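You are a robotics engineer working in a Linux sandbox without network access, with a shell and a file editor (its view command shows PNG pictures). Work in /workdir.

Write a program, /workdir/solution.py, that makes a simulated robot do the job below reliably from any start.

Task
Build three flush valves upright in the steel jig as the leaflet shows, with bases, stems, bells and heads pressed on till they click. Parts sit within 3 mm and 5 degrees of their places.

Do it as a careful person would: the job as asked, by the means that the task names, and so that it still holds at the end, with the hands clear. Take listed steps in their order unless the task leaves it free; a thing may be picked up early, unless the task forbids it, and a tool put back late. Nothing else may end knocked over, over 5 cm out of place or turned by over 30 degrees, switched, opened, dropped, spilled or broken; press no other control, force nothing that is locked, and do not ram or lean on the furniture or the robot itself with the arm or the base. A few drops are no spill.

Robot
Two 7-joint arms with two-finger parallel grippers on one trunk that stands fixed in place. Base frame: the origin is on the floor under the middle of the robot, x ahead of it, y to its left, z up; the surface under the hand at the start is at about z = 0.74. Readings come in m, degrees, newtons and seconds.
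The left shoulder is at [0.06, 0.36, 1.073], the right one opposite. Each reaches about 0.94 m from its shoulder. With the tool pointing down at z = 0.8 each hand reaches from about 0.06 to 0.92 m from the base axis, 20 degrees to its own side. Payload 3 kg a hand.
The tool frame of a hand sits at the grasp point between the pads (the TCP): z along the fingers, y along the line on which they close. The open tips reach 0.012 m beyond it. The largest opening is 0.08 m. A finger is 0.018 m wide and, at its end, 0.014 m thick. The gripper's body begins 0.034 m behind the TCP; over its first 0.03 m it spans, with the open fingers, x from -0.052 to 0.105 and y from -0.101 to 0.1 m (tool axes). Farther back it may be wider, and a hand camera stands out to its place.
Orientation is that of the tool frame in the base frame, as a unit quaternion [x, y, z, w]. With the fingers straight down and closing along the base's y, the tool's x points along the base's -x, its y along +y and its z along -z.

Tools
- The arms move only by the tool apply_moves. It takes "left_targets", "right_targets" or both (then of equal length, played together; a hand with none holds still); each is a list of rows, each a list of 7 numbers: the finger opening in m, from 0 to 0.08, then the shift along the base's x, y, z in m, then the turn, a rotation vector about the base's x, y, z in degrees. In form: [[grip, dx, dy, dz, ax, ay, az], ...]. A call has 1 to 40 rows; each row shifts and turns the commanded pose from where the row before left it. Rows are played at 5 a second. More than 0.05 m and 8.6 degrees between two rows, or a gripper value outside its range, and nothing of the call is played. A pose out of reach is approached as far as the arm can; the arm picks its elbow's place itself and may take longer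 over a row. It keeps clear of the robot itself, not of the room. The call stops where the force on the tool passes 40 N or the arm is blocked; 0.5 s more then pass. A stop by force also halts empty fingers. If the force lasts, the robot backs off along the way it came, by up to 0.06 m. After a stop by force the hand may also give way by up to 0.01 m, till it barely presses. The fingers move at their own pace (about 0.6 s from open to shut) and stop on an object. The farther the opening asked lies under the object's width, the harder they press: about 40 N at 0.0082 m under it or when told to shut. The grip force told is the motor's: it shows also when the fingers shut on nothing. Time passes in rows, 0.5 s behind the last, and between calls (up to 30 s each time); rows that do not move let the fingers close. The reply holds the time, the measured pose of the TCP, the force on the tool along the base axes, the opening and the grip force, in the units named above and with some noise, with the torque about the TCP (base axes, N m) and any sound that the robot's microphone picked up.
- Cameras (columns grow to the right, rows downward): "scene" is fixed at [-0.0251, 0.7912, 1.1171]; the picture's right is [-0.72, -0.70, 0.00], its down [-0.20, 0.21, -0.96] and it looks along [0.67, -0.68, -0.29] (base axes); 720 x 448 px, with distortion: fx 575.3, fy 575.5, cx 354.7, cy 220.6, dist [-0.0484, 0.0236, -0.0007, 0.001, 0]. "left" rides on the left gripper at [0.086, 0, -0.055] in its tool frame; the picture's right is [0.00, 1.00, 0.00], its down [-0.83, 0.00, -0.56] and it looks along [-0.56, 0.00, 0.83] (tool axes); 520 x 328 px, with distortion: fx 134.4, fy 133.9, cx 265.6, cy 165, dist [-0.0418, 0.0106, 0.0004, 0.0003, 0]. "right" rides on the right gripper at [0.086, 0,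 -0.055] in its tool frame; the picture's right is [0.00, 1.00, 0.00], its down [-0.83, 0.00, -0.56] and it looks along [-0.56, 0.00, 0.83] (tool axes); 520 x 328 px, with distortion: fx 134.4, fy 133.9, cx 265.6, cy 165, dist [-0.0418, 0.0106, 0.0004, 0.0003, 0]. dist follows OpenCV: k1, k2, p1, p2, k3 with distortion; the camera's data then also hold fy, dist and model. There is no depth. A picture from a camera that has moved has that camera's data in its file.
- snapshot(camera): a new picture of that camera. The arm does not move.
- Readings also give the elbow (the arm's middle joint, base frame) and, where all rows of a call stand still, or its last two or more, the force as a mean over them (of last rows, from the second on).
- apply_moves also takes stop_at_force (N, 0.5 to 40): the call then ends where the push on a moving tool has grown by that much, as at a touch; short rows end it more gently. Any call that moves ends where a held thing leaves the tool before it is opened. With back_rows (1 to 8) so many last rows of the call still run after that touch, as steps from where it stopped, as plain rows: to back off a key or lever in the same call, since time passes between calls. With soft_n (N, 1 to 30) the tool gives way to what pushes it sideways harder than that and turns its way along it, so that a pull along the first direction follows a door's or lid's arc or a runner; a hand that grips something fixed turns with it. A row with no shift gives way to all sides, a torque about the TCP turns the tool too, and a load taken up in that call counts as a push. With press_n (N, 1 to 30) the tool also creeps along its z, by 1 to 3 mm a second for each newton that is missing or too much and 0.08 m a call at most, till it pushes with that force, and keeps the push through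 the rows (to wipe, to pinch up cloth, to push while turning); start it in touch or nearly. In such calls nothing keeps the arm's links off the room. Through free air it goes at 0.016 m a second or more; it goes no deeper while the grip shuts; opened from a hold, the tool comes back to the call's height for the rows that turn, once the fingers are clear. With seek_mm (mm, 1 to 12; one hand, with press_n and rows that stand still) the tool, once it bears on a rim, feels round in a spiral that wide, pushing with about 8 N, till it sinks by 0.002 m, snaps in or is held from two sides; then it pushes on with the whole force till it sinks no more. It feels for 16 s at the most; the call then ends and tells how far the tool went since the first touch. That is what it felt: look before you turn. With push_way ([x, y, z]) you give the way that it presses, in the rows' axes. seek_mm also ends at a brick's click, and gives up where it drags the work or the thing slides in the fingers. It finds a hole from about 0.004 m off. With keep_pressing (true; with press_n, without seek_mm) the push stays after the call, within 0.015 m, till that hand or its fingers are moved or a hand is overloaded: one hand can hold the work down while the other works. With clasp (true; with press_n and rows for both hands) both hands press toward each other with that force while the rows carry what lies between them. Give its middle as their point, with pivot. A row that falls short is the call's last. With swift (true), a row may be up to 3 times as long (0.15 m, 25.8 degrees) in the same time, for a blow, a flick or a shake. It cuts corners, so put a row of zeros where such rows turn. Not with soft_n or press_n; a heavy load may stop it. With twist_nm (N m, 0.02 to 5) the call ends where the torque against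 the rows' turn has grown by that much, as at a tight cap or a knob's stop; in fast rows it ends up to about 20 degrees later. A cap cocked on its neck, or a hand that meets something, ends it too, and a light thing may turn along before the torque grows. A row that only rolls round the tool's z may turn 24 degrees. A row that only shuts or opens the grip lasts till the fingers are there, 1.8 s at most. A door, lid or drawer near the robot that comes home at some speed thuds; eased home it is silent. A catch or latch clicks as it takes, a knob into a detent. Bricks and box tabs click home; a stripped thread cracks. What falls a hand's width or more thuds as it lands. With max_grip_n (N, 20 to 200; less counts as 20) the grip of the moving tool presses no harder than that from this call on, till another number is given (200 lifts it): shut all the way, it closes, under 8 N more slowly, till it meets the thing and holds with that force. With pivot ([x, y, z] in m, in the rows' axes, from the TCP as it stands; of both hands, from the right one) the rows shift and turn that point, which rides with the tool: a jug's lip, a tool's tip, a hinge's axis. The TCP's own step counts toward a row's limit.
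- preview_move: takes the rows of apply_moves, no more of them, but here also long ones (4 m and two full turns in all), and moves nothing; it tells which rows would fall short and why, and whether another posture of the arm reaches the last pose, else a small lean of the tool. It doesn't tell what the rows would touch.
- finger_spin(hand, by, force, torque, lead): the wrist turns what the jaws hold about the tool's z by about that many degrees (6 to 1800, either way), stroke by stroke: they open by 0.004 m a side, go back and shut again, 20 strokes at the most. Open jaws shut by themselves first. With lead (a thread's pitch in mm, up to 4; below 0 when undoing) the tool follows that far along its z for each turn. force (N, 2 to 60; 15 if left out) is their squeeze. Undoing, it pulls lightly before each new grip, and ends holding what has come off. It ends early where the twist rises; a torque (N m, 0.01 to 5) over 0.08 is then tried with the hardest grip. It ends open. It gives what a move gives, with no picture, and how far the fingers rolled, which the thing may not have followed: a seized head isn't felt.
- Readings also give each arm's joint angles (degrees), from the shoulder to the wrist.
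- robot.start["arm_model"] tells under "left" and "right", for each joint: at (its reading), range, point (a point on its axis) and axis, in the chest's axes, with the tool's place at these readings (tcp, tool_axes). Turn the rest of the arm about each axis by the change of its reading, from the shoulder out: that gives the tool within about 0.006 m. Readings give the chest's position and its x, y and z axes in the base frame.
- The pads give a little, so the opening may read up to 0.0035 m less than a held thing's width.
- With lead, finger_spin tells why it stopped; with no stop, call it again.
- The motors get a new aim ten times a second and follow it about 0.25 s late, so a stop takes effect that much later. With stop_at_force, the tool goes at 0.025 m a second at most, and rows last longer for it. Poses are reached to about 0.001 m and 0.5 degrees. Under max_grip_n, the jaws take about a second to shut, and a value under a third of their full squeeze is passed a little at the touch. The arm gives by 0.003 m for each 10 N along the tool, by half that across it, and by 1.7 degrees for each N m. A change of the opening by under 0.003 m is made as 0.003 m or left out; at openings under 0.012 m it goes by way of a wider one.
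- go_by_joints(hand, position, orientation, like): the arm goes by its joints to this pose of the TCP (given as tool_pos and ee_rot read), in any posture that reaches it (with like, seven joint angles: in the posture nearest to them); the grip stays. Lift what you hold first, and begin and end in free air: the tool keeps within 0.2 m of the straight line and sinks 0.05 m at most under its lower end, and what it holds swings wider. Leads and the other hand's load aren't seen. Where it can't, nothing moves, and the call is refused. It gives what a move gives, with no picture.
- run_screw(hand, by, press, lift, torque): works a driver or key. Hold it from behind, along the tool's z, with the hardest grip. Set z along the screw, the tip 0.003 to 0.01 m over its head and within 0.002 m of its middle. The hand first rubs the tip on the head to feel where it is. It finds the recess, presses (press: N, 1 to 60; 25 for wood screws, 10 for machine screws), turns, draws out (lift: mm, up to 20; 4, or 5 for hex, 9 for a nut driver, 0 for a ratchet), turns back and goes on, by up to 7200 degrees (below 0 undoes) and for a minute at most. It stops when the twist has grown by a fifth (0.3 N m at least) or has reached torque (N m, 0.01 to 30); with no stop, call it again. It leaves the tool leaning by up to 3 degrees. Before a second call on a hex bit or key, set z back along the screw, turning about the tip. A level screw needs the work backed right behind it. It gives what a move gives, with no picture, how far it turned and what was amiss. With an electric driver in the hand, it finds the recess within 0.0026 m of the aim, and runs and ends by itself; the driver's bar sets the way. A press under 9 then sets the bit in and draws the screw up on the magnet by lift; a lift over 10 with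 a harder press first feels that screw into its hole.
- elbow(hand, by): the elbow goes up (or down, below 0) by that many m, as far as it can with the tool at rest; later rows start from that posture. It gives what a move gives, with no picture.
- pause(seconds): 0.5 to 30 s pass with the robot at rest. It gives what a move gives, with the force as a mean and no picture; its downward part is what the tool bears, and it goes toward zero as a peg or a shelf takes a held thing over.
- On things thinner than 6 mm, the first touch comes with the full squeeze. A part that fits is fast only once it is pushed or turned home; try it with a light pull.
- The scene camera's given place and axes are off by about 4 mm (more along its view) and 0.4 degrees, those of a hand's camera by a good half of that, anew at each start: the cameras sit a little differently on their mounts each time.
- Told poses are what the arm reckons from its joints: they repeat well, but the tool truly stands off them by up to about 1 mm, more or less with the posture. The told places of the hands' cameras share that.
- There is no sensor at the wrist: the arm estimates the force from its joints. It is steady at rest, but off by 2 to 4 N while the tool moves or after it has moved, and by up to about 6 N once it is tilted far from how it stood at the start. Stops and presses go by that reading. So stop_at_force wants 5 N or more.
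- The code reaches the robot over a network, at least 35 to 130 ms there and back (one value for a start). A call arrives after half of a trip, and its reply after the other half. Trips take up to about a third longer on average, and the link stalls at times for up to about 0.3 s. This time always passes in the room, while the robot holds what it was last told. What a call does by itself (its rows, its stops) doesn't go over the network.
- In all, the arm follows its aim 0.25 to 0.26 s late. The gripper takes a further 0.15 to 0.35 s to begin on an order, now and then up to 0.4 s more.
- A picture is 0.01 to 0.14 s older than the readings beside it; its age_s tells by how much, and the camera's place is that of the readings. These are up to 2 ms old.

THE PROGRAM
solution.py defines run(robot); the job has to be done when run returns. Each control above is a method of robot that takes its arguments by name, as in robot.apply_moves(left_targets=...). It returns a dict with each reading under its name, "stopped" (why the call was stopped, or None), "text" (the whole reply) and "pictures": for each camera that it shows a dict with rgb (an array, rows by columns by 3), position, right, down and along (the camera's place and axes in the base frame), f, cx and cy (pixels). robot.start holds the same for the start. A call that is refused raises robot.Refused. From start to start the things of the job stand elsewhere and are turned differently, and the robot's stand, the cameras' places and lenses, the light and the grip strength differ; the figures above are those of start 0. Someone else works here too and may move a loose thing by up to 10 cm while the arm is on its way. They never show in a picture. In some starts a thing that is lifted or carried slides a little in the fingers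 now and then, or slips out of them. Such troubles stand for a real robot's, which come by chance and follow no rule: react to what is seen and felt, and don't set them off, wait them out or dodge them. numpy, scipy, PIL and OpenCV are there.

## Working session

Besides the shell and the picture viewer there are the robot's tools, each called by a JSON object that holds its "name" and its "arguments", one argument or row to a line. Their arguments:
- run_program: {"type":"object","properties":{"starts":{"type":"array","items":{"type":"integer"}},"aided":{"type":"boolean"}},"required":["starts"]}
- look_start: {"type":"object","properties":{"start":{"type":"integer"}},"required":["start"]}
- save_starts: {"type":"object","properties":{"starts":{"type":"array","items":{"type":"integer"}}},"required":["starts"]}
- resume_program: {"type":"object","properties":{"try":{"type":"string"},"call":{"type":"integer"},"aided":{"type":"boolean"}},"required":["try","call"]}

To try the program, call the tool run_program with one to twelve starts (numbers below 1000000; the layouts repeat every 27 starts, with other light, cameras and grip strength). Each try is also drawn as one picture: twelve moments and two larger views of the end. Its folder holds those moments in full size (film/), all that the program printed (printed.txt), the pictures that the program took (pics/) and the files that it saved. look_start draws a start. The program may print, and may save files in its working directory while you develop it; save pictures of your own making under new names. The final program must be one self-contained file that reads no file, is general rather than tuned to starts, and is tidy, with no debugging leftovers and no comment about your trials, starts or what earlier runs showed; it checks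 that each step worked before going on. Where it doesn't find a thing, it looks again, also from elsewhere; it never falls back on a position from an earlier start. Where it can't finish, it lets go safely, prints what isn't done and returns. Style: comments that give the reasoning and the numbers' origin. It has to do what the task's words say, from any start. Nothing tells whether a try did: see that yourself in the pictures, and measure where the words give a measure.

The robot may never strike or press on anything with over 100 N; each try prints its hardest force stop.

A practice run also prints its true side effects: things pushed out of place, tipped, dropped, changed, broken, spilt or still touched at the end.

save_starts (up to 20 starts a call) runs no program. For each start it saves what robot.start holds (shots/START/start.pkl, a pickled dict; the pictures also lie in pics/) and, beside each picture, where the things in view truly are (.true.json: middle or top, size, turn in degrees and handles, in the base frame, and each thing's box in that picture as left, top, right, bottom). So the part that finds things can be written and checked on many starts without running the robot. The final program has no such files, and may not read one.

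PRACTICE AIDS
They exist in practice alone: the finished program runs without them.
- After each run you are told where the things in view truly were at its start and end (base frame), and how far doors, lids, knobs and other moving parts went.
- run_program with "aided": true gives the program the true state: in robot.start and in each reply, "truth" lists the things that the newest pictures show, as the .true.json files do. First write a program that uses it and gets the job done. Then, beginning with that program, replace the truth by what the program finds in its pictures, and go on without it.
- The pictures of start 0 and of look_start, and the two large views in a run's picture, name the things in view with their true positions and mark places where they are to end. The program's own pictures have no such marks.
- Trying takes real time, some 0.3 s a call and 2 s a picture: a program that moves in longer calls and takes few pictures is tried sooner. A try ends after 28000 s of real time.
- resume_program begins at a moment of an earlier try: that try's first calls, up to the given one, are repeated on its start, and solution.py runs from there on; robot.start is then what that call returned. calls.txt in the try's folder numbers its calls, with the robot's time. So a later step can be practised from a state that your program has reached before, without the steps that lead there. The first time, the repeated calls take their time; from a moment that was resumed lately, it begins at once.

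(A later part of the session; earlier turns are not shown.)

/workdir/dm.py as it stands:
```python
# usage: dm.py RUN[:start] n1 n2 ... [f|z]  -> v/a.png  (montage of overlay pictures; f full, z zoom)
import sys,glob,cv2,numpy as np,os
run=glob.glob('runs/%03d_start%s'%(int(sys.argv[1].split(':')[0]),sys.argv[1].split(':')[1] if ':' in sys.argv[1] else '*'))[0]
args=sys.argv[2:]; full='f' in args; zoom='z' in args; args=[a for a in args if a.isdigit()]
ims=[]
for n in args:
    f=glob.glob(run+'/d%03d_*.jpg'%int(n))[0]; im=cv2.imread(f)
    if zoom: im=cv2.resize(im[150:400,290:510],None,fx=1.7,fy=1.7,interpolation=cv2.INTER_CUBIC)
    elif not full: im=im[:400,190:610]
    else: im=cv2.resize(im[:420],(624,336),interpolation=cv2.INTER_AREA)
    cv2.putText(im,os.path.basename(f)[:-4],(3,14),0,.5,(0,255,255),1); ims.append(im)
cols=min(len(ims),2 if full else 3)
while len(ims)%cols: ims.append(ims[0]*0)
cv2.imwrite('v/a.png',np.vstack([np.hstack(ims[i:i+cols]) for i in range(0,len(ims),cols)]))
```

{"name": "run_program", "arguments": {
  "starts": [108,121,131,132],
  "aided": true
}}

```text
start 108: the program ran to its end; ended at 1541 s after 1079 calls; force stops 0; side effects: none; picture: runs/030_start108/film.png
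truly, at the start (base frame, m): outlet washer middle [0.467, 0.427, 0.759], turned -90.0 degrees; disc seal middle [0.569, 0.427, 0.76], turned -90.0 degrees; outlet washer middle [0.467, 0.33, 0.759], turned -90.0 degrees; disc seal middle [0.569, 0.33, 0.76], turned -90.0 degrees; outlet washer middle [0.467, 0.233, 0.759], turned -90.0 degrees; disc seal middle [0.569, 0.233, 0.76], turned -90.0 degrees; outlet base middle [0.675, 0.427, 0.787], turned -90.0 degrees; overflow stem middle [0.689, -0.223, 0.866], turned -90.0 degrees; valve bell middle [0.576, -0.225, 0.805], turned -89.0 degrees; lifting head middle [0.44, -0.127, 0.754], turned 3.0 degrees; outlet base middle [0.675, 0.33, 0.787], turned -65.0 degrees; overflow stem middle [0.715, -0.295, 0.768], turned 34.0 degrees; valve bell middle [0.578, -0.322, 0.805], turned -49.0 degrees; lifting head middle [0.396, -0.266, 0.758], turned 148.0 degrees; outlet base middle [0.675, 0.233, 0.787], turned -40.0 degrees; overflow stem middle [0.888, -0.385, 0.763], turned -92.0 degrees
truly, at the end (base frame, m): disc seal middle [0.589, 0.12, 0.812], turned -100.0 degrees; disc seal middle [0.589, -0.1, 0.812], turned -151.0 degrees; disc seal middle [0.589, 0.011, 0.812], turned -129.0 degrees; outlet base middle [0.59, 0.011, 0.797], turned -160.0 degrees; overflow stem middle [0.59, 0.12, 0.928], turned -71.0 degrees; valve bell middle [0.59, -0.101, 0.89], turned -69.0 degrees; lifting head middle [0.59, -0.116, 1.034], turned -89.0 degrees; outlet base middle [0.59, -0.1, 0.797], turned -135.0 degrees; overflow stem middle [0.589, -0.1, 0.928], turned -63.0 degrees; valve bell middle [0.59, 0.011, 0.89], turned -159.0 degrees; lifting head middle [0.59, 0.104, 1.034], turned -89.0 degrees; outlet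 base middle [0.591, 0.121, 0.797], turned -40.0 degrees; overflow stem middle [0.589, 0.011, 0.928], turned -156.0 degrees; valve bell middle [0.591, 0.121, 0.89], turned 119.0 degrees; lifting head middle [0.589, -0.006, 1.034], turned -90.0 degrees
Not this time: the washer has missed its seat.
Not this time: the washer did not come between the fingers.
Not this time: the washer has missed its seat.
Not this time: the washer did not come between the fingers.
Not this time: the head is not where it was.
Not this time: the fingers met something on the way to the head.
Not this time: the fingers met something on the way to the head.
Not this time: the fingers met something on the way to the head.
Not this time: the fingers met something on the way to the head.
All three valves are built.

start 121: the program ran to its end; ended at 1200 s after 895 calls; force stops 1, the hardest at 40 N; side effects: none; picture: runs/030_start121/film.png
truly, at the start (base frame, m): outlet washer middle [0.567, 0.427, 0.759], turned -90.0 degrees; disc seal middle [0.669, 0.427, 0.76], turned -90.0 degrees; outlet washer middle [0.567, 0.33, 0.759], turned -90.0 degrees; disc seal middle [0.669, 0.33, 0.76], turned -90.0 degrees; outlet washer middle [0.567, 0.233, 0.759], turned -90.0 degrees; disc seal middle [0.669, 0.233, 0.76], turned -90.0 degrees; outlet base middle [0.775, 0.427, 0.787], turned -90.0 degrees; overflow stem middle [0.781, -0.213, 0.866], turned -90.0 degrees; valve bell middle [0.669, -0.213, 0.805], turned -90.0 degrees; lifting head middle [0.543, -0.092, 0.754], turned -106.0 degrees; outlet base middle [0.775, 0.33, 0.787], turned -65.0 degrees; overflow stem middle [0.864, -0.304, 0.765], turned 155.0 degrees; valve bell middle [0.669, -0.31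, 0.805], turned -50.0 degrees; lifting head middle [0.548, -0.33, 0.76], turned -51.0 degrees; outlet base middle [0.775, 0.233, 0.787], turned -40.0 degrees; overflow stem middle [0.981, -0.424, 0.764], turned 121.0 degrees
truly, at the end (base frame, m): outlet washer middle [0.69, 0.121, 0.801], turned -109.0 degrees; disc seal middle [0.689, 0.12, 0.812], turned -150.0 degrees; outlet washer middle [0.69, -0.1, 0.801], turned -80.0 degrees; disc seal middle [0.69, 0.011, 0.812], turned -138.0 degrees; outlet washer middle [0.69, 0.011, 0.801], turned -69.0 degrees; disc seal middle [0.689, -0.1, 0.812], turned -69.0 degrees; outlet base middle [0.69, 0.011, 0.797], turned -120.0 degrees; overflow stem middle [0.689, 0.12, 0.928], turned -60.0 degrees; valve bell middle [0.69, 0.011, 0.89], turned -100.0 degrees; lifting head middle [0.689, 0.104, 1.034], turned -90.0 degrees; outlet base middle [0.69, -0.1, 0.797], turned -68.0 degrees; overflow stem middle [0.69, 0.011, 0.928], turned -102.0 degrees; valve bell middle [0.69, 0.121, 0.89], turned -178.0 degrees; lifting head middle [0.69, -0.005, 1.034], turned -90.0 degrees; outlet base middle [0.69, 0.121, 0.797], turned -61.0 degrees; overflow stem middle [0.689, -0.1, 0.928], turned 146.0 degrees
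Not this time: the washer has missed its seat.
Not this time: a move was stopped (stopped in row 2 (left hand): the held thing left the tool; the commanded pose is now the measured one).
Not this time: a move was stopped (stopped in row 1 (left hand): the force on the tool passed its limit at 40 N (the readings are from after the stop); the commanded pose is now the measured one).
Not this time: the stem lies otherwise than planned for.
All three valves are built.

start 131: the program ran to its end; ended at 1564 s after 1117 calls; force stops 0; side effects: fv bell2 on the floor; picture: runs/030_start131/film.png
truly, at the start (base frame, m): outlet washer middle [0.617, 0.377, 0.759], turned -90.0 degrees; disc seal middle [0.719, 0.377, 0.76], turned -90.0 degrees; outlet washer middle [0.617, 0.28, 0.759], turned -90.0 degrees; disc seal middle [0.719, 0.28, 0.76], turned -90.0 degrees; outlet washer middle [0.617, 0.183, 0.759], turned -90.0 degrees; disc seal middle [0.719, 0.183, 0.76], turned -90.0 degrees; outlet base middle [0.825, 0.377, 0.787], turned -90.0 degrees; overflow stem middle [0.831, -0.263, 0.866], turned -90.0 degrees; valve bell middle [0.719, -0.263, 0.805], turned -90.0 degrees; lifting head middle [0.598, -0.104, 0.754], turned -58.0 degrees; outlet base middle [0.825, 0.28, 0.787], turned -65.0 degrees; overflow stem middle [0.98, -0.279, 0.848], turned 92.0 degrees; valve bell middle [0.719, -0.36, 0.805], turned -50.0 degrees; lifting head middle [0.609, -0.366, 0.76], turned -90.0 degrees; outlet base middle [0.825, 0.183, 0.787], turned -40.0 degrees; overflow stem middle [0.875, -0.514, 0.763], turned -60.0 degrees
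truly, at the end (base frame, m): disc seal middle [0.74, 0.068, 0.812], turned -100.0 degrees; disc seal middle [0.74, -0.15, 0.812], turned -90.0 degrees; disc seal middle [0.74, -0.039, 0.812], turned -131.0 degrees; outlet base middle [0.741, -0.15, 0.797], turned -100.0 degrees; overflow stem middle [0.74, 0.069, 0.928], turned -90.0 degrees; valve bell middle [0.74, 0.07, 0.89], turned -35.0 degrees; lifting head middle [0.74, 0.053, 1.034], turned -90.0 degrees; outlet base middle [0.74, -0.039, 0.797], turned -100.0 degrees; overflow stem middle [0.74, -0.15, 0.928], turned 172.0 degrees; valve bell middle [0.189, -0.384, 0.036], turned 18.0 degrees; lifting head middle [0.74, -0.056, 1.034], turned -90.0 degrees; outlet base middle [0.74, 0.07, 0.797], turned -100.0 degrees; overflow stem middle [0.74, -0.039, 0.928], turned -79.0 degrees; valve bell middle [0.74, -0.039, 0.89], turned 102.0 degrees; lifting head middle [0.552, -0.391, 0.76], turned -118.0 degrees
Not this time: the bell slipped out of the fingers.
Not this time: the bell is not where it was put.
Not this time: the bell is not where it was.
Valve 3 from the left lacks its bell, head.

start 132: the program ran to its end; ended at 1150 s after 812 calls; force stops 0; side effects: none; picture: runs/030_start132/film.png
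truly, at the start (base frame, m): outlet washer middle [0.567, 0.327, 0.759], turned -90.0 degrees; disc seal middle [0.669, 0.327, 0.76], turned -90.0 degrees; outlet washer middle [0.567, 0.23, 0.759], turned -90.0 degrees; disc seal middle [0.669, 0.23, 0.76], turned -90.0 degrees; outlet washer middle [0.567, 0.133, 0.759], turned -90.0 degrees; disc seal middle [0.669, 0.133, 0.76], turned -90.0 degrees; outlet base middle [0.775, 0.327, 0.787], turned -90.0 degrees; overflow stem middle [0.781, -0.313, 0.866], turned -90.0 degrees; valve bell middle [0.669, -0.313, 0.805], turned -90.0 degrees; lifting head middle [0.561, -0.177, 0.754], turned -68.0 degrees; outlet base middle [0.775, 0.23, 0.787], turned -65.0 degrees; overflow stem middle [0.951, -0.499, 0.764], turned 62.0 degrees; valve bell middle [0.669, -0.41, 0.805], turned -50.0 degrees; lifting head middle [0.559, -0.416, 0.76], turned -90.0 degrees; outlet base middle [0.775, 0.133, 0.787], turned -40.0 degrees; overflow stem middle [0.781, -0.56, 0.764], turned -107.0 degrees
truly, at the end (base frame, m): outlet washer middle [0.691, -0.09, 0.801], turned -80.0 degrees; disc seal middle [0.692, 0.021, 0.812], turned -139.0 degrees; outlet washer middle [0.691, -0.2, 0.801], turned -141.0 degrees; disc seal middle [0.691, -0.09, 0.812], turned -80.0 degrees; disc seal middle [0.691, -0.201, 0.812], turned -130.0 degrees; outlet base middle [0.691, -0.09, 0.797], turned -90.0 degrees; overflow stem middle [0.692, 0.021, 0.928], turned -129.0 degrees; valve bell middle [0.691, -0.2, 0.89], turned -80.0 degrees; lifting head middle [0.691, -0.217, 1.034], turned -91.0 degrees; outlet base middle [0.691, 0.02, 0.797], turned -35.0 degrees; overflow stem middle [0.691, -0.201, 0.928], turned -140.0 degrees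; valve bell middle [0.691, -0.09, 0.89], turned -121.0 degrees; lifting head middle [0.691, 0.004, 1.034], turned -90.0 degrees; outlet base middle [0.691, -0.2, 0.797], turned -81.0 degrees; overflow stem middle [0.691, -0.09, 0.928], turned -114.0 degrees; valve bell middle [0.691, 0.02, 0.89], turned 162.0 degrees
All three valves are built.
```

```bash
cd /workdir; cat > tr.sh <<'EOF'
#!/bin/bash
# tr.sh RUN START [before] [after]: log lines around troubles
grep -n -B${3:-4} -A${4:-1} -E "TROUBLE|CRASH|REFUSED" runs/$(printf %03d $1)_start$2/log.txt | cut -d- -f2- | cut -c1-175
EOF
chmod +x tr.sh; grep -n -m1 "plan ----- bell" runs/030_start131/log.txt; awk '/plan ----- bell/{f=1} f' runs/030_start131/log.txt | cut -c1-175 | head -90
```

```text
147:732 plan ----- bell right h93 p0 cost 0.3 ASIDE to [ 559.7 -179.9] [ 718.9 -263.1  805.6] call 543 real 839 s
732 plan ----- bell right h93 p0 cost 0.3 ASIDE to [ 559.7 -179.9] [ 718.9 -263.1  805.6] call 543 real 839 s
743 seen #71 bell sup 0.72 0.72/89 [-0.4 -0.   0.   0.  -0.  -0. ] err[-0.5 -0.1  0.7]/0 
746 seen #72 bell sup 0.73 0.69/91 [-0.5  0.1  0.   0.  -0.  -0. ] err[-0.6  0.   0.7]/0 
748 seen #73 bell sup 0.75 0.71/93 [-0.5  0.1  0.1  0.  -0.  -0. ] err[-0.6  0.   0.8]/0 
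756 grip gap 66.0 42.0 [-0.3 -0.7  0.7  0.3  0.2  0.4] [-0.1 -0.1 -1.1]
760 held #74 bell sup 0.59/87 [ 0.   0.3 -0.1 -0.1  0.   0. ] err[-0.1  0.2  0.8]/0  
764 held #75 bell sup 0.55/87 [-0.2  0.8 -0.3 -0.1 -0.2 -0. ] err[-1.3 -0.3  0.5]/0 L  
768 touch bell [ 0.4 -0.2  1.1] F [-0.2 -0.2  0.1] STOP
772 placed #76 bell sup 0.67/109 [0.3 0.2 0.1 0.  0.  0. ] err[-0.5  0.3  0.4]/0
772 plan ----- bell right h93 p0 cost 0.4 ASIDE to [ 559.7 -569.9] [ 718.9 -360.1  805.7] call 575 real 877 s
779 seen #77 bell sup 0.74 0.73/90 [-0.3  0.3  0.   0.  -0.  -0. ] err[-0.4  0.2  0.8]/0 
781 seen #78 bell sup 0.76 0.71/89 [-0.2  0.4  0.   0.  -0.  -0. ] err[-0.4  0.2  0.8]/0 
784 seen #79 bell sup 0.76 0.70/93 [-0.3  0.4  0.1  0.  -0.  -0. ] err[-0.5  0.3  0.8]/0 
791 grip gap 66.8 41.2 [-0.3 -0.5  0.3  0.3 -0.1  0.1] [ 0.5  0.3 -0.9]
794 STOPPED apply_moves stopped in row 1 (right hand): the held thing left the tool; the commanded pose is now the measured one
794 trouble TROUBLE the bell slipped out of the fingers call 593 [ 718.2 -360.3  872.6]
821 furniture right mat sup 0.64/948 [-0.6 -0.1 -0. ]
821 check bell sup 0.82/586 moved 3.4 
821 found #80 bell sup 0.82/457 [ 718.5 -360.5  805.4] tilt 0 err[-0.5 -0.5  0.4]/0
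821 plan ----- bell right h93 p0 cost 0.4 ASIDE to [ 559.7 -569.9] [ 718.5 -360.5  805.4] call 615 real 921 s
831 seen #81 bell sup 0.73 0.73/90 [-0.4  0.6  0.   0.   0.   0. ] err[-1.   0.1  0.5]/0 
833 seen #82 bell sup 0.76 0.71/90 [-0.5  0.6  0.1  0.   0.   0. ] err[-1.   0.2  0.5]/0 
836 seen #83 bell sup 0.76 0.69/93 [-0.5  0.6  0.1  0.   0.   0. ] err[-1.   0.2  0.6]/0 
844 grip gap 66.8 41.8 [ 0.7  0.6  0.4  0.3  0.1 -0.1] [-0.4  0.1  0.4]
847 held #84 bell sup 0.61/88 [-0.4  0.2 -0.4 -0.1 -0.1 -0. ] err[0.  0.3 0.9]/0  
851 held #85 bell sup 0.62/88 [ 0.1  0.3 -0.1 -0.1  0.1  0. ] err[-0.2  0.   0.5]/0  
856 touch bell [0.7 0.5 0.5] F [ 1.   0.3 -0.5] STOP
861 placed #86 bell sup 0.17/105 [-0.1 -0.2 -0.   0.   0.   0. ] err[  2.5  -4.9 -60.7]/1
861 trouble TROUBLE the bell is not where it was put call 646 [ 560.2 -569.6  894. ]
888 check bell sup 0.52/591 moved 3.1 
911 HEARD go_by  thud, thud, thud
918 check bell sup 0.28/570 moved 3.3 
946 furniture right mat sup 0.62/988 [-0.8  0.1 -0.1]
946 found #87 bell sup 0.76/628 [ 761.5 -514.4  778.5] tilt 97 
946 found #88 bell sup 0.34/259 [ 924.7 -126.8  786.5] tilt 87 
976 found #89 bell sup 0.48/401 [ 762.5 -502.3  780. ] tilt 74 
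976 plan ----- stem right h103 p75 cost 4.1  [ 979.4 -279.   847.3] call 727 real 1092 s
987 seen #90 stem sup 0.56 0.56/112 [-0.   0.2  0.   0.   0.  -0. ] err[-0.6  0.1 -0.7]/27 
990 seen #91 stem sup 0.64 0.65/121 [ 0.6  0.6  0.1  0.1  0.  -0. ] err[ 0.   0.4 -0.6]/27 
993 seen #92 stem sup 0.67 0.66/111 [ 0.8  0.8  0.1  0.1  0.  -0. ] err[ 0.3  0.6 -0.6]/27 
1000 grip gap 22.5 41.2 [ 0.1 -0.1 -0.4  0.1  0.1 -0. ] [ 0.2 -0.6 -0.1]
1003 held #93 stem sup 0.55/72 [-0.1  0.1  0.  -0.  -0.   0. ] err[ 0.9 -0.2  0.2]/27 0.52@2 0.51@3 0.51@2 
1017 post dist 207 along 0.86
1019 held #94 stem sup 0.71/186 [-0.1  0.2  0.2 -0.  -0.2  0.1] err[-0.7 -0.2 -0.1]/0  W
1025 held #95 stem sup 0.67/172 [ 0.1  0.2 -0.1 -0.   0.1  0.1] err[-0.7  0.5  0.3]/0 0.65@2 W
1025 sight sup 0.64/134 [-0.8 -0.1] err[-1.1  1.1  0.1]/0 | held [-0.3  1.1 -0.1 -0.1 -0.1  0.2] err[-1.3  0.3  0.6]/0 [-0.4  0.1 -0.2]
1029 above stem [-0.5  0.5 11.3] F [-1.8 -1.6  2.2] 
1031 touch stem [-0.2  0.8  1.3] F [-2.3 -1.6  3.9] STOP
1034 HEARD apply  snap
1034 press stem [0.3 0.3 0.1] F [-3.2 -2.   5.4] STOP
1043 plan ----- bell left h76 p-75 cost 0.9  [ 560.5 -179.7  799.4] call 771 real 1169 s
1054 seen #96 bell sup 0.66 0.66/94 [ 1.3  0.4 -0.   0.   0.   0. ] err[0.8 0.7 0.3]/0 
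1058 seen #97 bell sup 0.73 0.72/111 [1.3 0.6 0.1 0.  0.  0. ] err[0.8 0.9 0.4]/0 
1061 seen #98 bell sup 0.74 0.70/106 [1.4 0.7 0.2 0.  0.  0. ] err[0.9 1.  0.6]/0 
1069 grip gap 66.0 41.7 [-0.6 -0.5  0.1  0.3 -0.2  0. ] [-0.8 -2.1 -1.5]
1072 held #99 bell sup 0.67/51 [ 0.2 -0.   0.2  0.   0.4  0. ] err[0.3 0.9 0.6]/0  
1078 held #100 bell sup 0.64/51 [ 0.3 -0.   0.2 -0.   0.1 -0. ] err[-0.3  1.   1. ]/0  
1082 held #101 bell sup 0.62/52 [ 0.1 -0.   0.  -0.   0.1 -0. ] err[0.4 0.8 0.8]/0  
1082 sight sup 0.00/0 [0. 0.] err[-1.2  1.1 -0. ]/0 | held [ 0.2 -0.1 -0.2 -0.   0.  -0. ] err[0.5 1.  1. ]/0
1085 above bell [  0.2  -0.5 222.4] F [-0.8 -0.9 -1.1] 
1095 touch bell [1.2 0.3 2.3] F [ 0.2 -1.7 -1. ] STOP
1098 HEARD apply  snap
1098 press bell [1.  0.5 1.2] F [-0.1 -0.6  1.4] STOP
1102 plan ----- bell right h74 p-89 cost 2.7  [ 761.5 -514.4  778.5] call 808 real 1238 s
1111 seen #102 bell sup 0.78 0.78/91 [-0.   0.2 -0.  -0.   0.  -0.1]  
1114 seen #103 bell sup 0.81 0.77/99 [-0.1 -0.  -0.   0.   0.  -0.2]  
1116 seen #104 bell sup 0.81 0.74/94 [-0.2  0.2  0.   0.   0.  -0.2]  
1124 grip gap 65.8 41.9 [-0.3 -0.9 -0.7 -0.6 -0.   0. ] [-0.2 -1.1 -0.9]
1128 held #105 bell sup 0.65/46 [ 0.2  0.9 -1.  -0.  -0.3  0.1]  L  
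1135 held #106 bell sup 0.62/45 [ 0.7  0.   0.4  0.  -0.  -0. ]   
1138 held #107 bell sup 0.59/46 [-0.   0.   0.2 -0.   0.  -0. ]   
1138 sight sup 0.00/0 [0. 0.] err[-0.3  1.1 -0. ]/0 | held [-0.2  0.   0.4 -0.   0.1 -0. ] 
1141 above bell [  0.8   0.1 222.5] F [-1.3 -0.5 -0.7] 
1151 touch bell [0.6 0.3 2.1] F [ 0.  -1.7  1. ] STOP
1154 HEARD apply  snap
1154 press bell [ 2.3 -0.   0.8] F [ 0.2 -1.   2.8] STOP
1157 plan ----- bell right h76 p74 cost 0.5  [ 762.5 -502.3  780. ] call 844 real 1313 s
1166 seen #108 bell sup 0.09 0.09/75 [-0.1  0.   0.   0.   0.  -0. ]  0.09@2 0.09@2 0.09@2
1166 trouble TROUBLE the bell is not where it was call 849 [ 767.8 -487.4  874.6]
1191 furniture right mat sup 0.63/931 [-0.1 -0.5 -0. ]
1191 found #109 bell sup 0.31/225 [ 851.3 -596.8  793.8] tilt 86 
1220 furniture right mat sup 0.67/974 [-0.6  0.1 -0.1]
1220 found #110 bell sup 0.35/347 [ 751.4 -149.7  887.8] tilt 10 
1248 found #111 bell sup 0.33/220 [ 850.4 -594.8  783.8] tilt 92 
1275 found #112 bell sup 0.39/124 [ 966.2 -166.2  782.2] tilt 94 
1330 furniture jig sup 0.57/385 [-0.1 -0.4 -0. ]
1330 found #113 bell sup 0.31/335 [ 753.8 -150.8  884.8] tilt 13 
1358 found #114 bell sup 0.45/64 [ 969.7 -173.3  778.7] tilt 94 
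1358 plan none
1393 check bell sup 0.35/93 moved 3.6 
```

```bash
cd /workdir && ls runs/030_start131 | grep -v -E "pkl|jpg"; sed -n '636,652p' runs/030_start131/calls.txt | cut -c1-260; python dm.py 30:131 85 86 f
```

```text
calls.txt
film
film.png
log.txt
pics
printed.txt
solution.py
636 849.3 s go_by_joints
637 850.7 s go_by_joints
638 851.9 s pause
639 852.0 s snapshot
640 853.0 s apply_moves
641 854.2 s apply_moves
642 856.9 s apply_moves
643 858.3 s apply_moves
644 859.9 s apply_moves
645 861.3 s pause
646 861.4 s snapshot
647 862.6 s apply_moves
648 864.4 s apply_moves
649 866.0 s apply_moves
650 868.5 s go_by_joints
651 871.1 s go_by_joints
652 872.3 s pause
```

View /workdir/v/a.png

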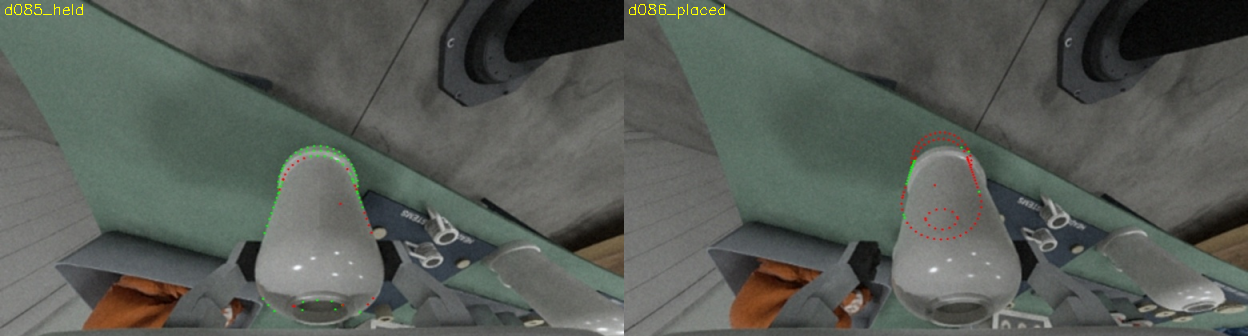

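```bash
cd /workdir && ./tr.sh 30 121 7 2 | head -70
```

```text
227 held #15 washer sup 0.62/68 [-0.2  0.1 -0.3 -0.   0.1  0. ] err[-0.3 -0.1 -1.3]/0  
231 held #16 washer sup 0.63/67 [-0.7  0.8  0.2 -0.3  0.1 -0. ] err[ 1.  -0.7 -1.5]/0 L  
234 held #17 washer sup 0.63/67 [-0.1  0.  -0.1  0.  -0.1 -0. ] err[ 0.8 -1.1 -1.6]/0  
234 sight sup 0.44/117 [ 0.1 -0.9]  | held [-0.1  0.1  0.1  0.1 -0.1  0. ] err[ 0.9 -1.1 -1.7]/0
237 above washer [ 0.3 -0.3 12.3] F [0.8 0.  0.9] 
240 touch washer [ 0.2 -0.8  0.9] F [-0.4  0.   2.8] STOP
249 inspect #18 washer sup 0.61/123 [-0.6  0.9  1.3] tilt 0.0 err[0.1 1.2 1. ]/0
35:249 trouble TROUBLE the washer has missed its seat call 186 [709.2 144.2 879.7]
260 inspect #19 washer sup 0.58/124 [-0.6  0.9  1.1] tilt 0.0 err[0.1 1.5 0.8]/0
260 plan ----- washer left h13 p0 cost 0.3  [689.1 121.5 801.8] call 194 real 260 s
264 seen #20 washer sup 0.58 0.58/54 [-0.7 -0.  -0.1 -0.   0.  -0. ] err[-0.6  1.4  0.8]/0 
266 seen #21 washer sup 0.63 0.57/60 [-1.   0.  -0.1 -0.   0.  -0. ] err[-1.   1.5  0.7]/0 
273 STOPPED apply_moves stopped in row 2 (left hand): the held thing left the tool; the commanded pose is now the measured one
41:273 trouble TROUBLE a move was stopped (stopped in row 2 (left hand): the held thing left the tool; the commanded pose is now the measured one) call 206 [688.2 121.  812. ]
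305 furniture jig sup 0.52/1165 [ 0.9 -1.8 -0.2]
305 furniture left mat sup 0.70/783 [0.8 0.3 0.1]
-
387 HEARD apply  snap
387 press base [ 0.6 -0.2 -2.1] F [ 0.4 -0.6  0.6] STOP
390 plan ----- base left h86 p0 cost 0.3  [774.3 233.2 787.5] call 298 real 414 s
394 seen #33 base sup 0.64 0.64/132 [ 1.3  2.2 -1.1  0.  -0.  -0. ] err[ 0.6  0.4 -0.6]/0 L 
396 seen #34 base sup 0.63 0.56/132 [ 1.3  2.1 -1.5  0.  -0.  -0. ] err[ 0.6  0.4 -1. ]/0 L 
404 grip gap 71.1 40.8 [-0.1 -0.1  1.3 -0.6 -0.2  0.3] [-1.4 -2.4  8.7]
408 STOPPED apply_moves stopped in row 1 (left hand): the force on the tool passed its limit at 40 N (the readings are from after the stop); the commanded pose is now the meas
75:408 trouble TROUBLE a move was stopped (stopped in row 1 (left hand): the force on the tool passed its limit at 40 N (the readings are from after the stop); the commanded p
440 furniture left mat sup 0.76/1051 [1.1 2.2 0.8]
440 check seal sup 0.90/234 moved 3.1 err[-0.4 -0.2 -1.4]/0
-
642 sight sup 0.50/92 [ 0.4 -0.1] err[0.4 0.4 0.1]/0 | held [-0.7 -0.2  0.8  0.  -0.1 -0. ] err[0.4 0.1 0.7]/0 [-0.9 -0.3  0.1]
646 above stem [-0.3 -0.2 11.7] F [ 0.1  1.3 -3.2] 
648 touch stem [-0.4 -0.3  1.9] F [ 1.6  2.6 -0.5] STOP
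652 HEARD apply  snap
652 press stem [ 1.6 -0.4  0.5] F [2.4 2.6 0.4] STOP
660 plan ----- stem right h138 p-89 cost 1.5  [ 864.3 -301.8  764.5] call 526 real 754 s
667 seen #64 stem sup 0.67 0.67/107 [ -3.8 -10.8  -0.1   0.1   0.1  -0.7] err[ 1.2  0.8 -0.3]/93 L *0.14@11
290.5  849. ]
671 plan ----- stem right h138 p-89 cost 1.4  [ 861.2 -311.2  764.7] call 532 real 762 s
675 seen #65 stem sup 0.66 0.66/119 [-0.3 -0.7  0.   0.  -0.  -0.1] err[ 1.   0.3 -0.2]/93 0.64@2 0.64@2
```

```bash
cd /workdir && ./tr.sh 30 108 4 1 | cut -c1-150 | head -70
```

```text
215 sight sup 0.56/158 [-1.9 -0.7]  | held [-0.4 -0.3  0.3  0.1 -0.3  0. ] err[-2.  -2.1 -0.7]/0
216 above washer [-0.2 -0.3 12.1] F [1.5 0.3 0.2] 
219 touch washer [-0.1 -0.4  2.8] F [1.4 0.4 0.2] STOP
230 inspect #12 washer sup 0.58/120 [-0.5  0.4  1.2] tilt 0.0 err[-0.7 -0.3  1.7]/0
24:230 trouble TROUBLE the washer has missed its seat call 158 [609.5  33.1 880. ]
242 inspect #13 washer sup 0.58/120 [-0.4  0.8  1.3] tilt 0.0 err[-0.7  0.   1.7]/0
-
247 seen #14 washer sup 0.59 0.59/63 [-0.2  0.1 -0.   0.  -0.  -0. ] err[-0.9  0.1  1.7]/0 
250 seen #15 washer sup 0.62 0.56/71 [-0.2 -0.  -0.   0.  -0.  -0. ] err[-0.8  0.   1.7]/0 
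258 grip gap 72.2 39.1 [-0.1  0.6 -0.1 -0.   0.3 -0.9] [ 0.6 -0.9  0.1]
262 grip gap 61.2 0.7 [-0.1  0.7  1.6 -0.1  0.2 -0.4] [ 0.7 -1.3  1.9]
31:264 trouble TROUBLE the washer did not come between the fingers call 184 [589.1  11.7 814.3]
297 furniture jig sup 0.50/1421 [ 0.2 -0.1  0.5]
-
333 sight sup 0.50/128 [-0.3 -0.8]  | held [-0.3 -0.1  0.2  0.1 -0.1 -0. ] err[ 0.1 -2.1 -0.2]/0
336 above washer [ 0.3  0.5 11.4] F [ 1.4 -1.6  0.2] 
339 touch washer [ 0.5 -0.   1.2] F [-0.3 -1.1  1.2] STOP
349 inspect #23 washer sup 0.57/120 [-0.4  0.9  1.3] tilt 0.0 err[-0.6 -0.1  1.5]/0
47:349 trouble TROUBLE the washer has missed its seat call 248 [609.3 143.1 880.3]
360 inspect #24 washer sup 0.56/120 [-0.2  0.8  1.1] tilt 0.0 err[-0.4 -0.1  1.4]/0
-
367 seen #25 washer sup 0.59 0.59/65 [-0.3  0.  -0.   0.  -0.  -0. ] err[-0.8 -0.   1.4]/0 
369 seen #26 washer sup 0.62 0.58/62 [-0.5  0.7 -0.1  0.  -0.  -0. ] err[-0.9  0.6  1.4]/0 
377 grip gap 72.5 39.3 [ 0.7  0.4 -0.2  0.  -0.3 -0.3] [ 0.6 -1.1  0.9]
382 grip gap 61.2 0.6 [ 0.8  0.5  1.8  0.  -0.3  0.1] [1.  0.1 0. ]
54:383 trouble TROUBLE the washer did not come between the fingers call 274 [589.8 122.1 814.1]
417 furniture jig sup 0.47/1287 [-0.4 -1.8 -0.2]
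-
1132 HEARD apply  snap
1132 press head [0.6 1.1 2.3] F [ 2.3 -0.7  2.7] STOP
1135 plan ----- head right h17 p0 cost 0.7  [ 440.2 -127.8  755.2] call 819 real 1277 s
1143 seen #108 head sup 0.07 0.07/111 [ 0.   0.  -0.   0.   0.   0.4] err[-49.8  21.3   1.2]/0 0.09@2 0.14@15 0.15@15
127.8  892.1]
1175 furniture jig sup 0.66/491 [ 0.6  0.1 -0. ]
-
1175 plan ----- head left h17 p-39 cost 3.2  [ 490.5 -149.3  755.2] call 848 real 1309 s
1193 seen #110 head sup 0.80 0.80/95 [-1.  -0.3 -0.   0.1 -0.1  0.1] err[-0.5 -0.6  1.2]/0 
1195 seen #111 head sup 0.83 0.77/95 [-1.  -0.2 -0.   0.2 -0.2  0.2] err[-0.6 -0.6  1.2]/0 
1198 seen #112 head sup 0.82 0.77/102 [-1.2 -0.4  0.   0.  -0.1  0.1] err[-0.8 -0.7  1.2]/0 
155.1  761.4]
1245 furniture jig sup 0.70/470 [0.5 0.3 0. ]
-
1245 plan ----- head left h16 p-39 cost 5.3  [ 489.2 -149.7  755.2] call 890 real 1354 s
1260 seen #113 head sup 0.79 0.79/95 [-0.   0.2 -0.   0.1 -0.   0.1] err[-0.8 -0.5  1.2]/0 
1262 seen #114 head sup 0.82 0.77/95 [-0.1  0.2 -0.   0.2 -0.   0.2] err[-0.8 -0.5  1.3]/0 
1265 seen #115 head sup 0.83 0.81/102 [-0.1  0.1  0.   0.1  0.   0.1] err[-0.9 -0.6  1.3]/0 
154.2  761.9]
1311 furniture jig sup 0.70/472 [ 0.6  0.3 -0. ]
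-
1311 plan ----- head left h16 p-39 cost 7.2  [ 489.1 -149.6  755.3] call 932 real 1401 s
1327 seen #116 head sup 0.80 0.80/94 [ 0.   0.1 -0.   0.1 -0.   0. ] err[-0.9 -0.5  1.3]/0 
1330 seen #117 head sup 0.81 0.75/95 [-0.   0.2 -0.   0.2 -0.  -0. ] err[-0.9 -0.5  1.3]/0 0.86@2 0.86@2 0.86@2
1332 seen #118 head sup 0.81 0.77/102 [-0.2  0.   0.1  0.   0.1 -0.1] err[-1.  -0.6  1.3]/0 0.82@2 0.82@2
154.5  761.6]
1380 furniture jig sup 0.70/477 [ 0.5  0.1 -0.1]
-
1380 plan ----- head left h17 p-39 cost 9.2  [ 489.  -149.6  755.3] call 975 real 1450 s
1396 seen #119 head sup 0.79 0.79/95 [ 0.1 -0.  -0.   0.1 -0.   0.1] err[-0.9 -0.6  1.3]/0 
1399 seen #120 head sup 0.81 0.75/95 [ 0.1  0.1 -0.   0.2 -0.   0.1] err[-0.9 -0.6  1.3]/0 
1401 seen #121 head sup 0.81 0.77/102 [ 0.1 -0.1  0.  -0.   0.   0. ] err[-0.9 -0.7  1.4]/0 
153.5  761.8]
1446 furniture jig sup 0.70/470 [0.6 0.3 0. ]
```

```bash
cd /workdir && ls && wc -l src/*
```

```text
__pycache__
build.py
corr0_left.npy
data.py
dev.py
devtail.py
dm.py
errs.py
geo.py
lab.py
lt.py
lt2.py
m1.py
mont.py
names.py
ortho.py
pics
rect.py
refine.py
refine2.py
runs
shots
solution.py
src
start0
t1.py
t10.py
t11.py
t12.py
t13.py
t14.py
t15.py
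t16.py
t17.py
t2.py
t20.py
t21.py
t22.py
t23.py
t24.py
t25.py
t26.py
t27.py
t28.py
t29.py
t3.py
t30.py
t31.py
t32.py
t33.py
t4.py
t5.py
t6.py
t7.py
t8.py
t9.py
tol.py
tr.sh
v
vis0.py
   100 src/a_base.py
   166 src/b_shape.py
    56 src/c_parts.py
   162 src/d_view.py
    92 src/e_fit.py
   182 src/f_find.py
    96 src/g_grasp.py
    83 src/k_chain.py
   285 src/l_plan.py
   148 src/m_arm.py
   233 src/n_scene.py
   383 src/p_job.py
  1986 total
```

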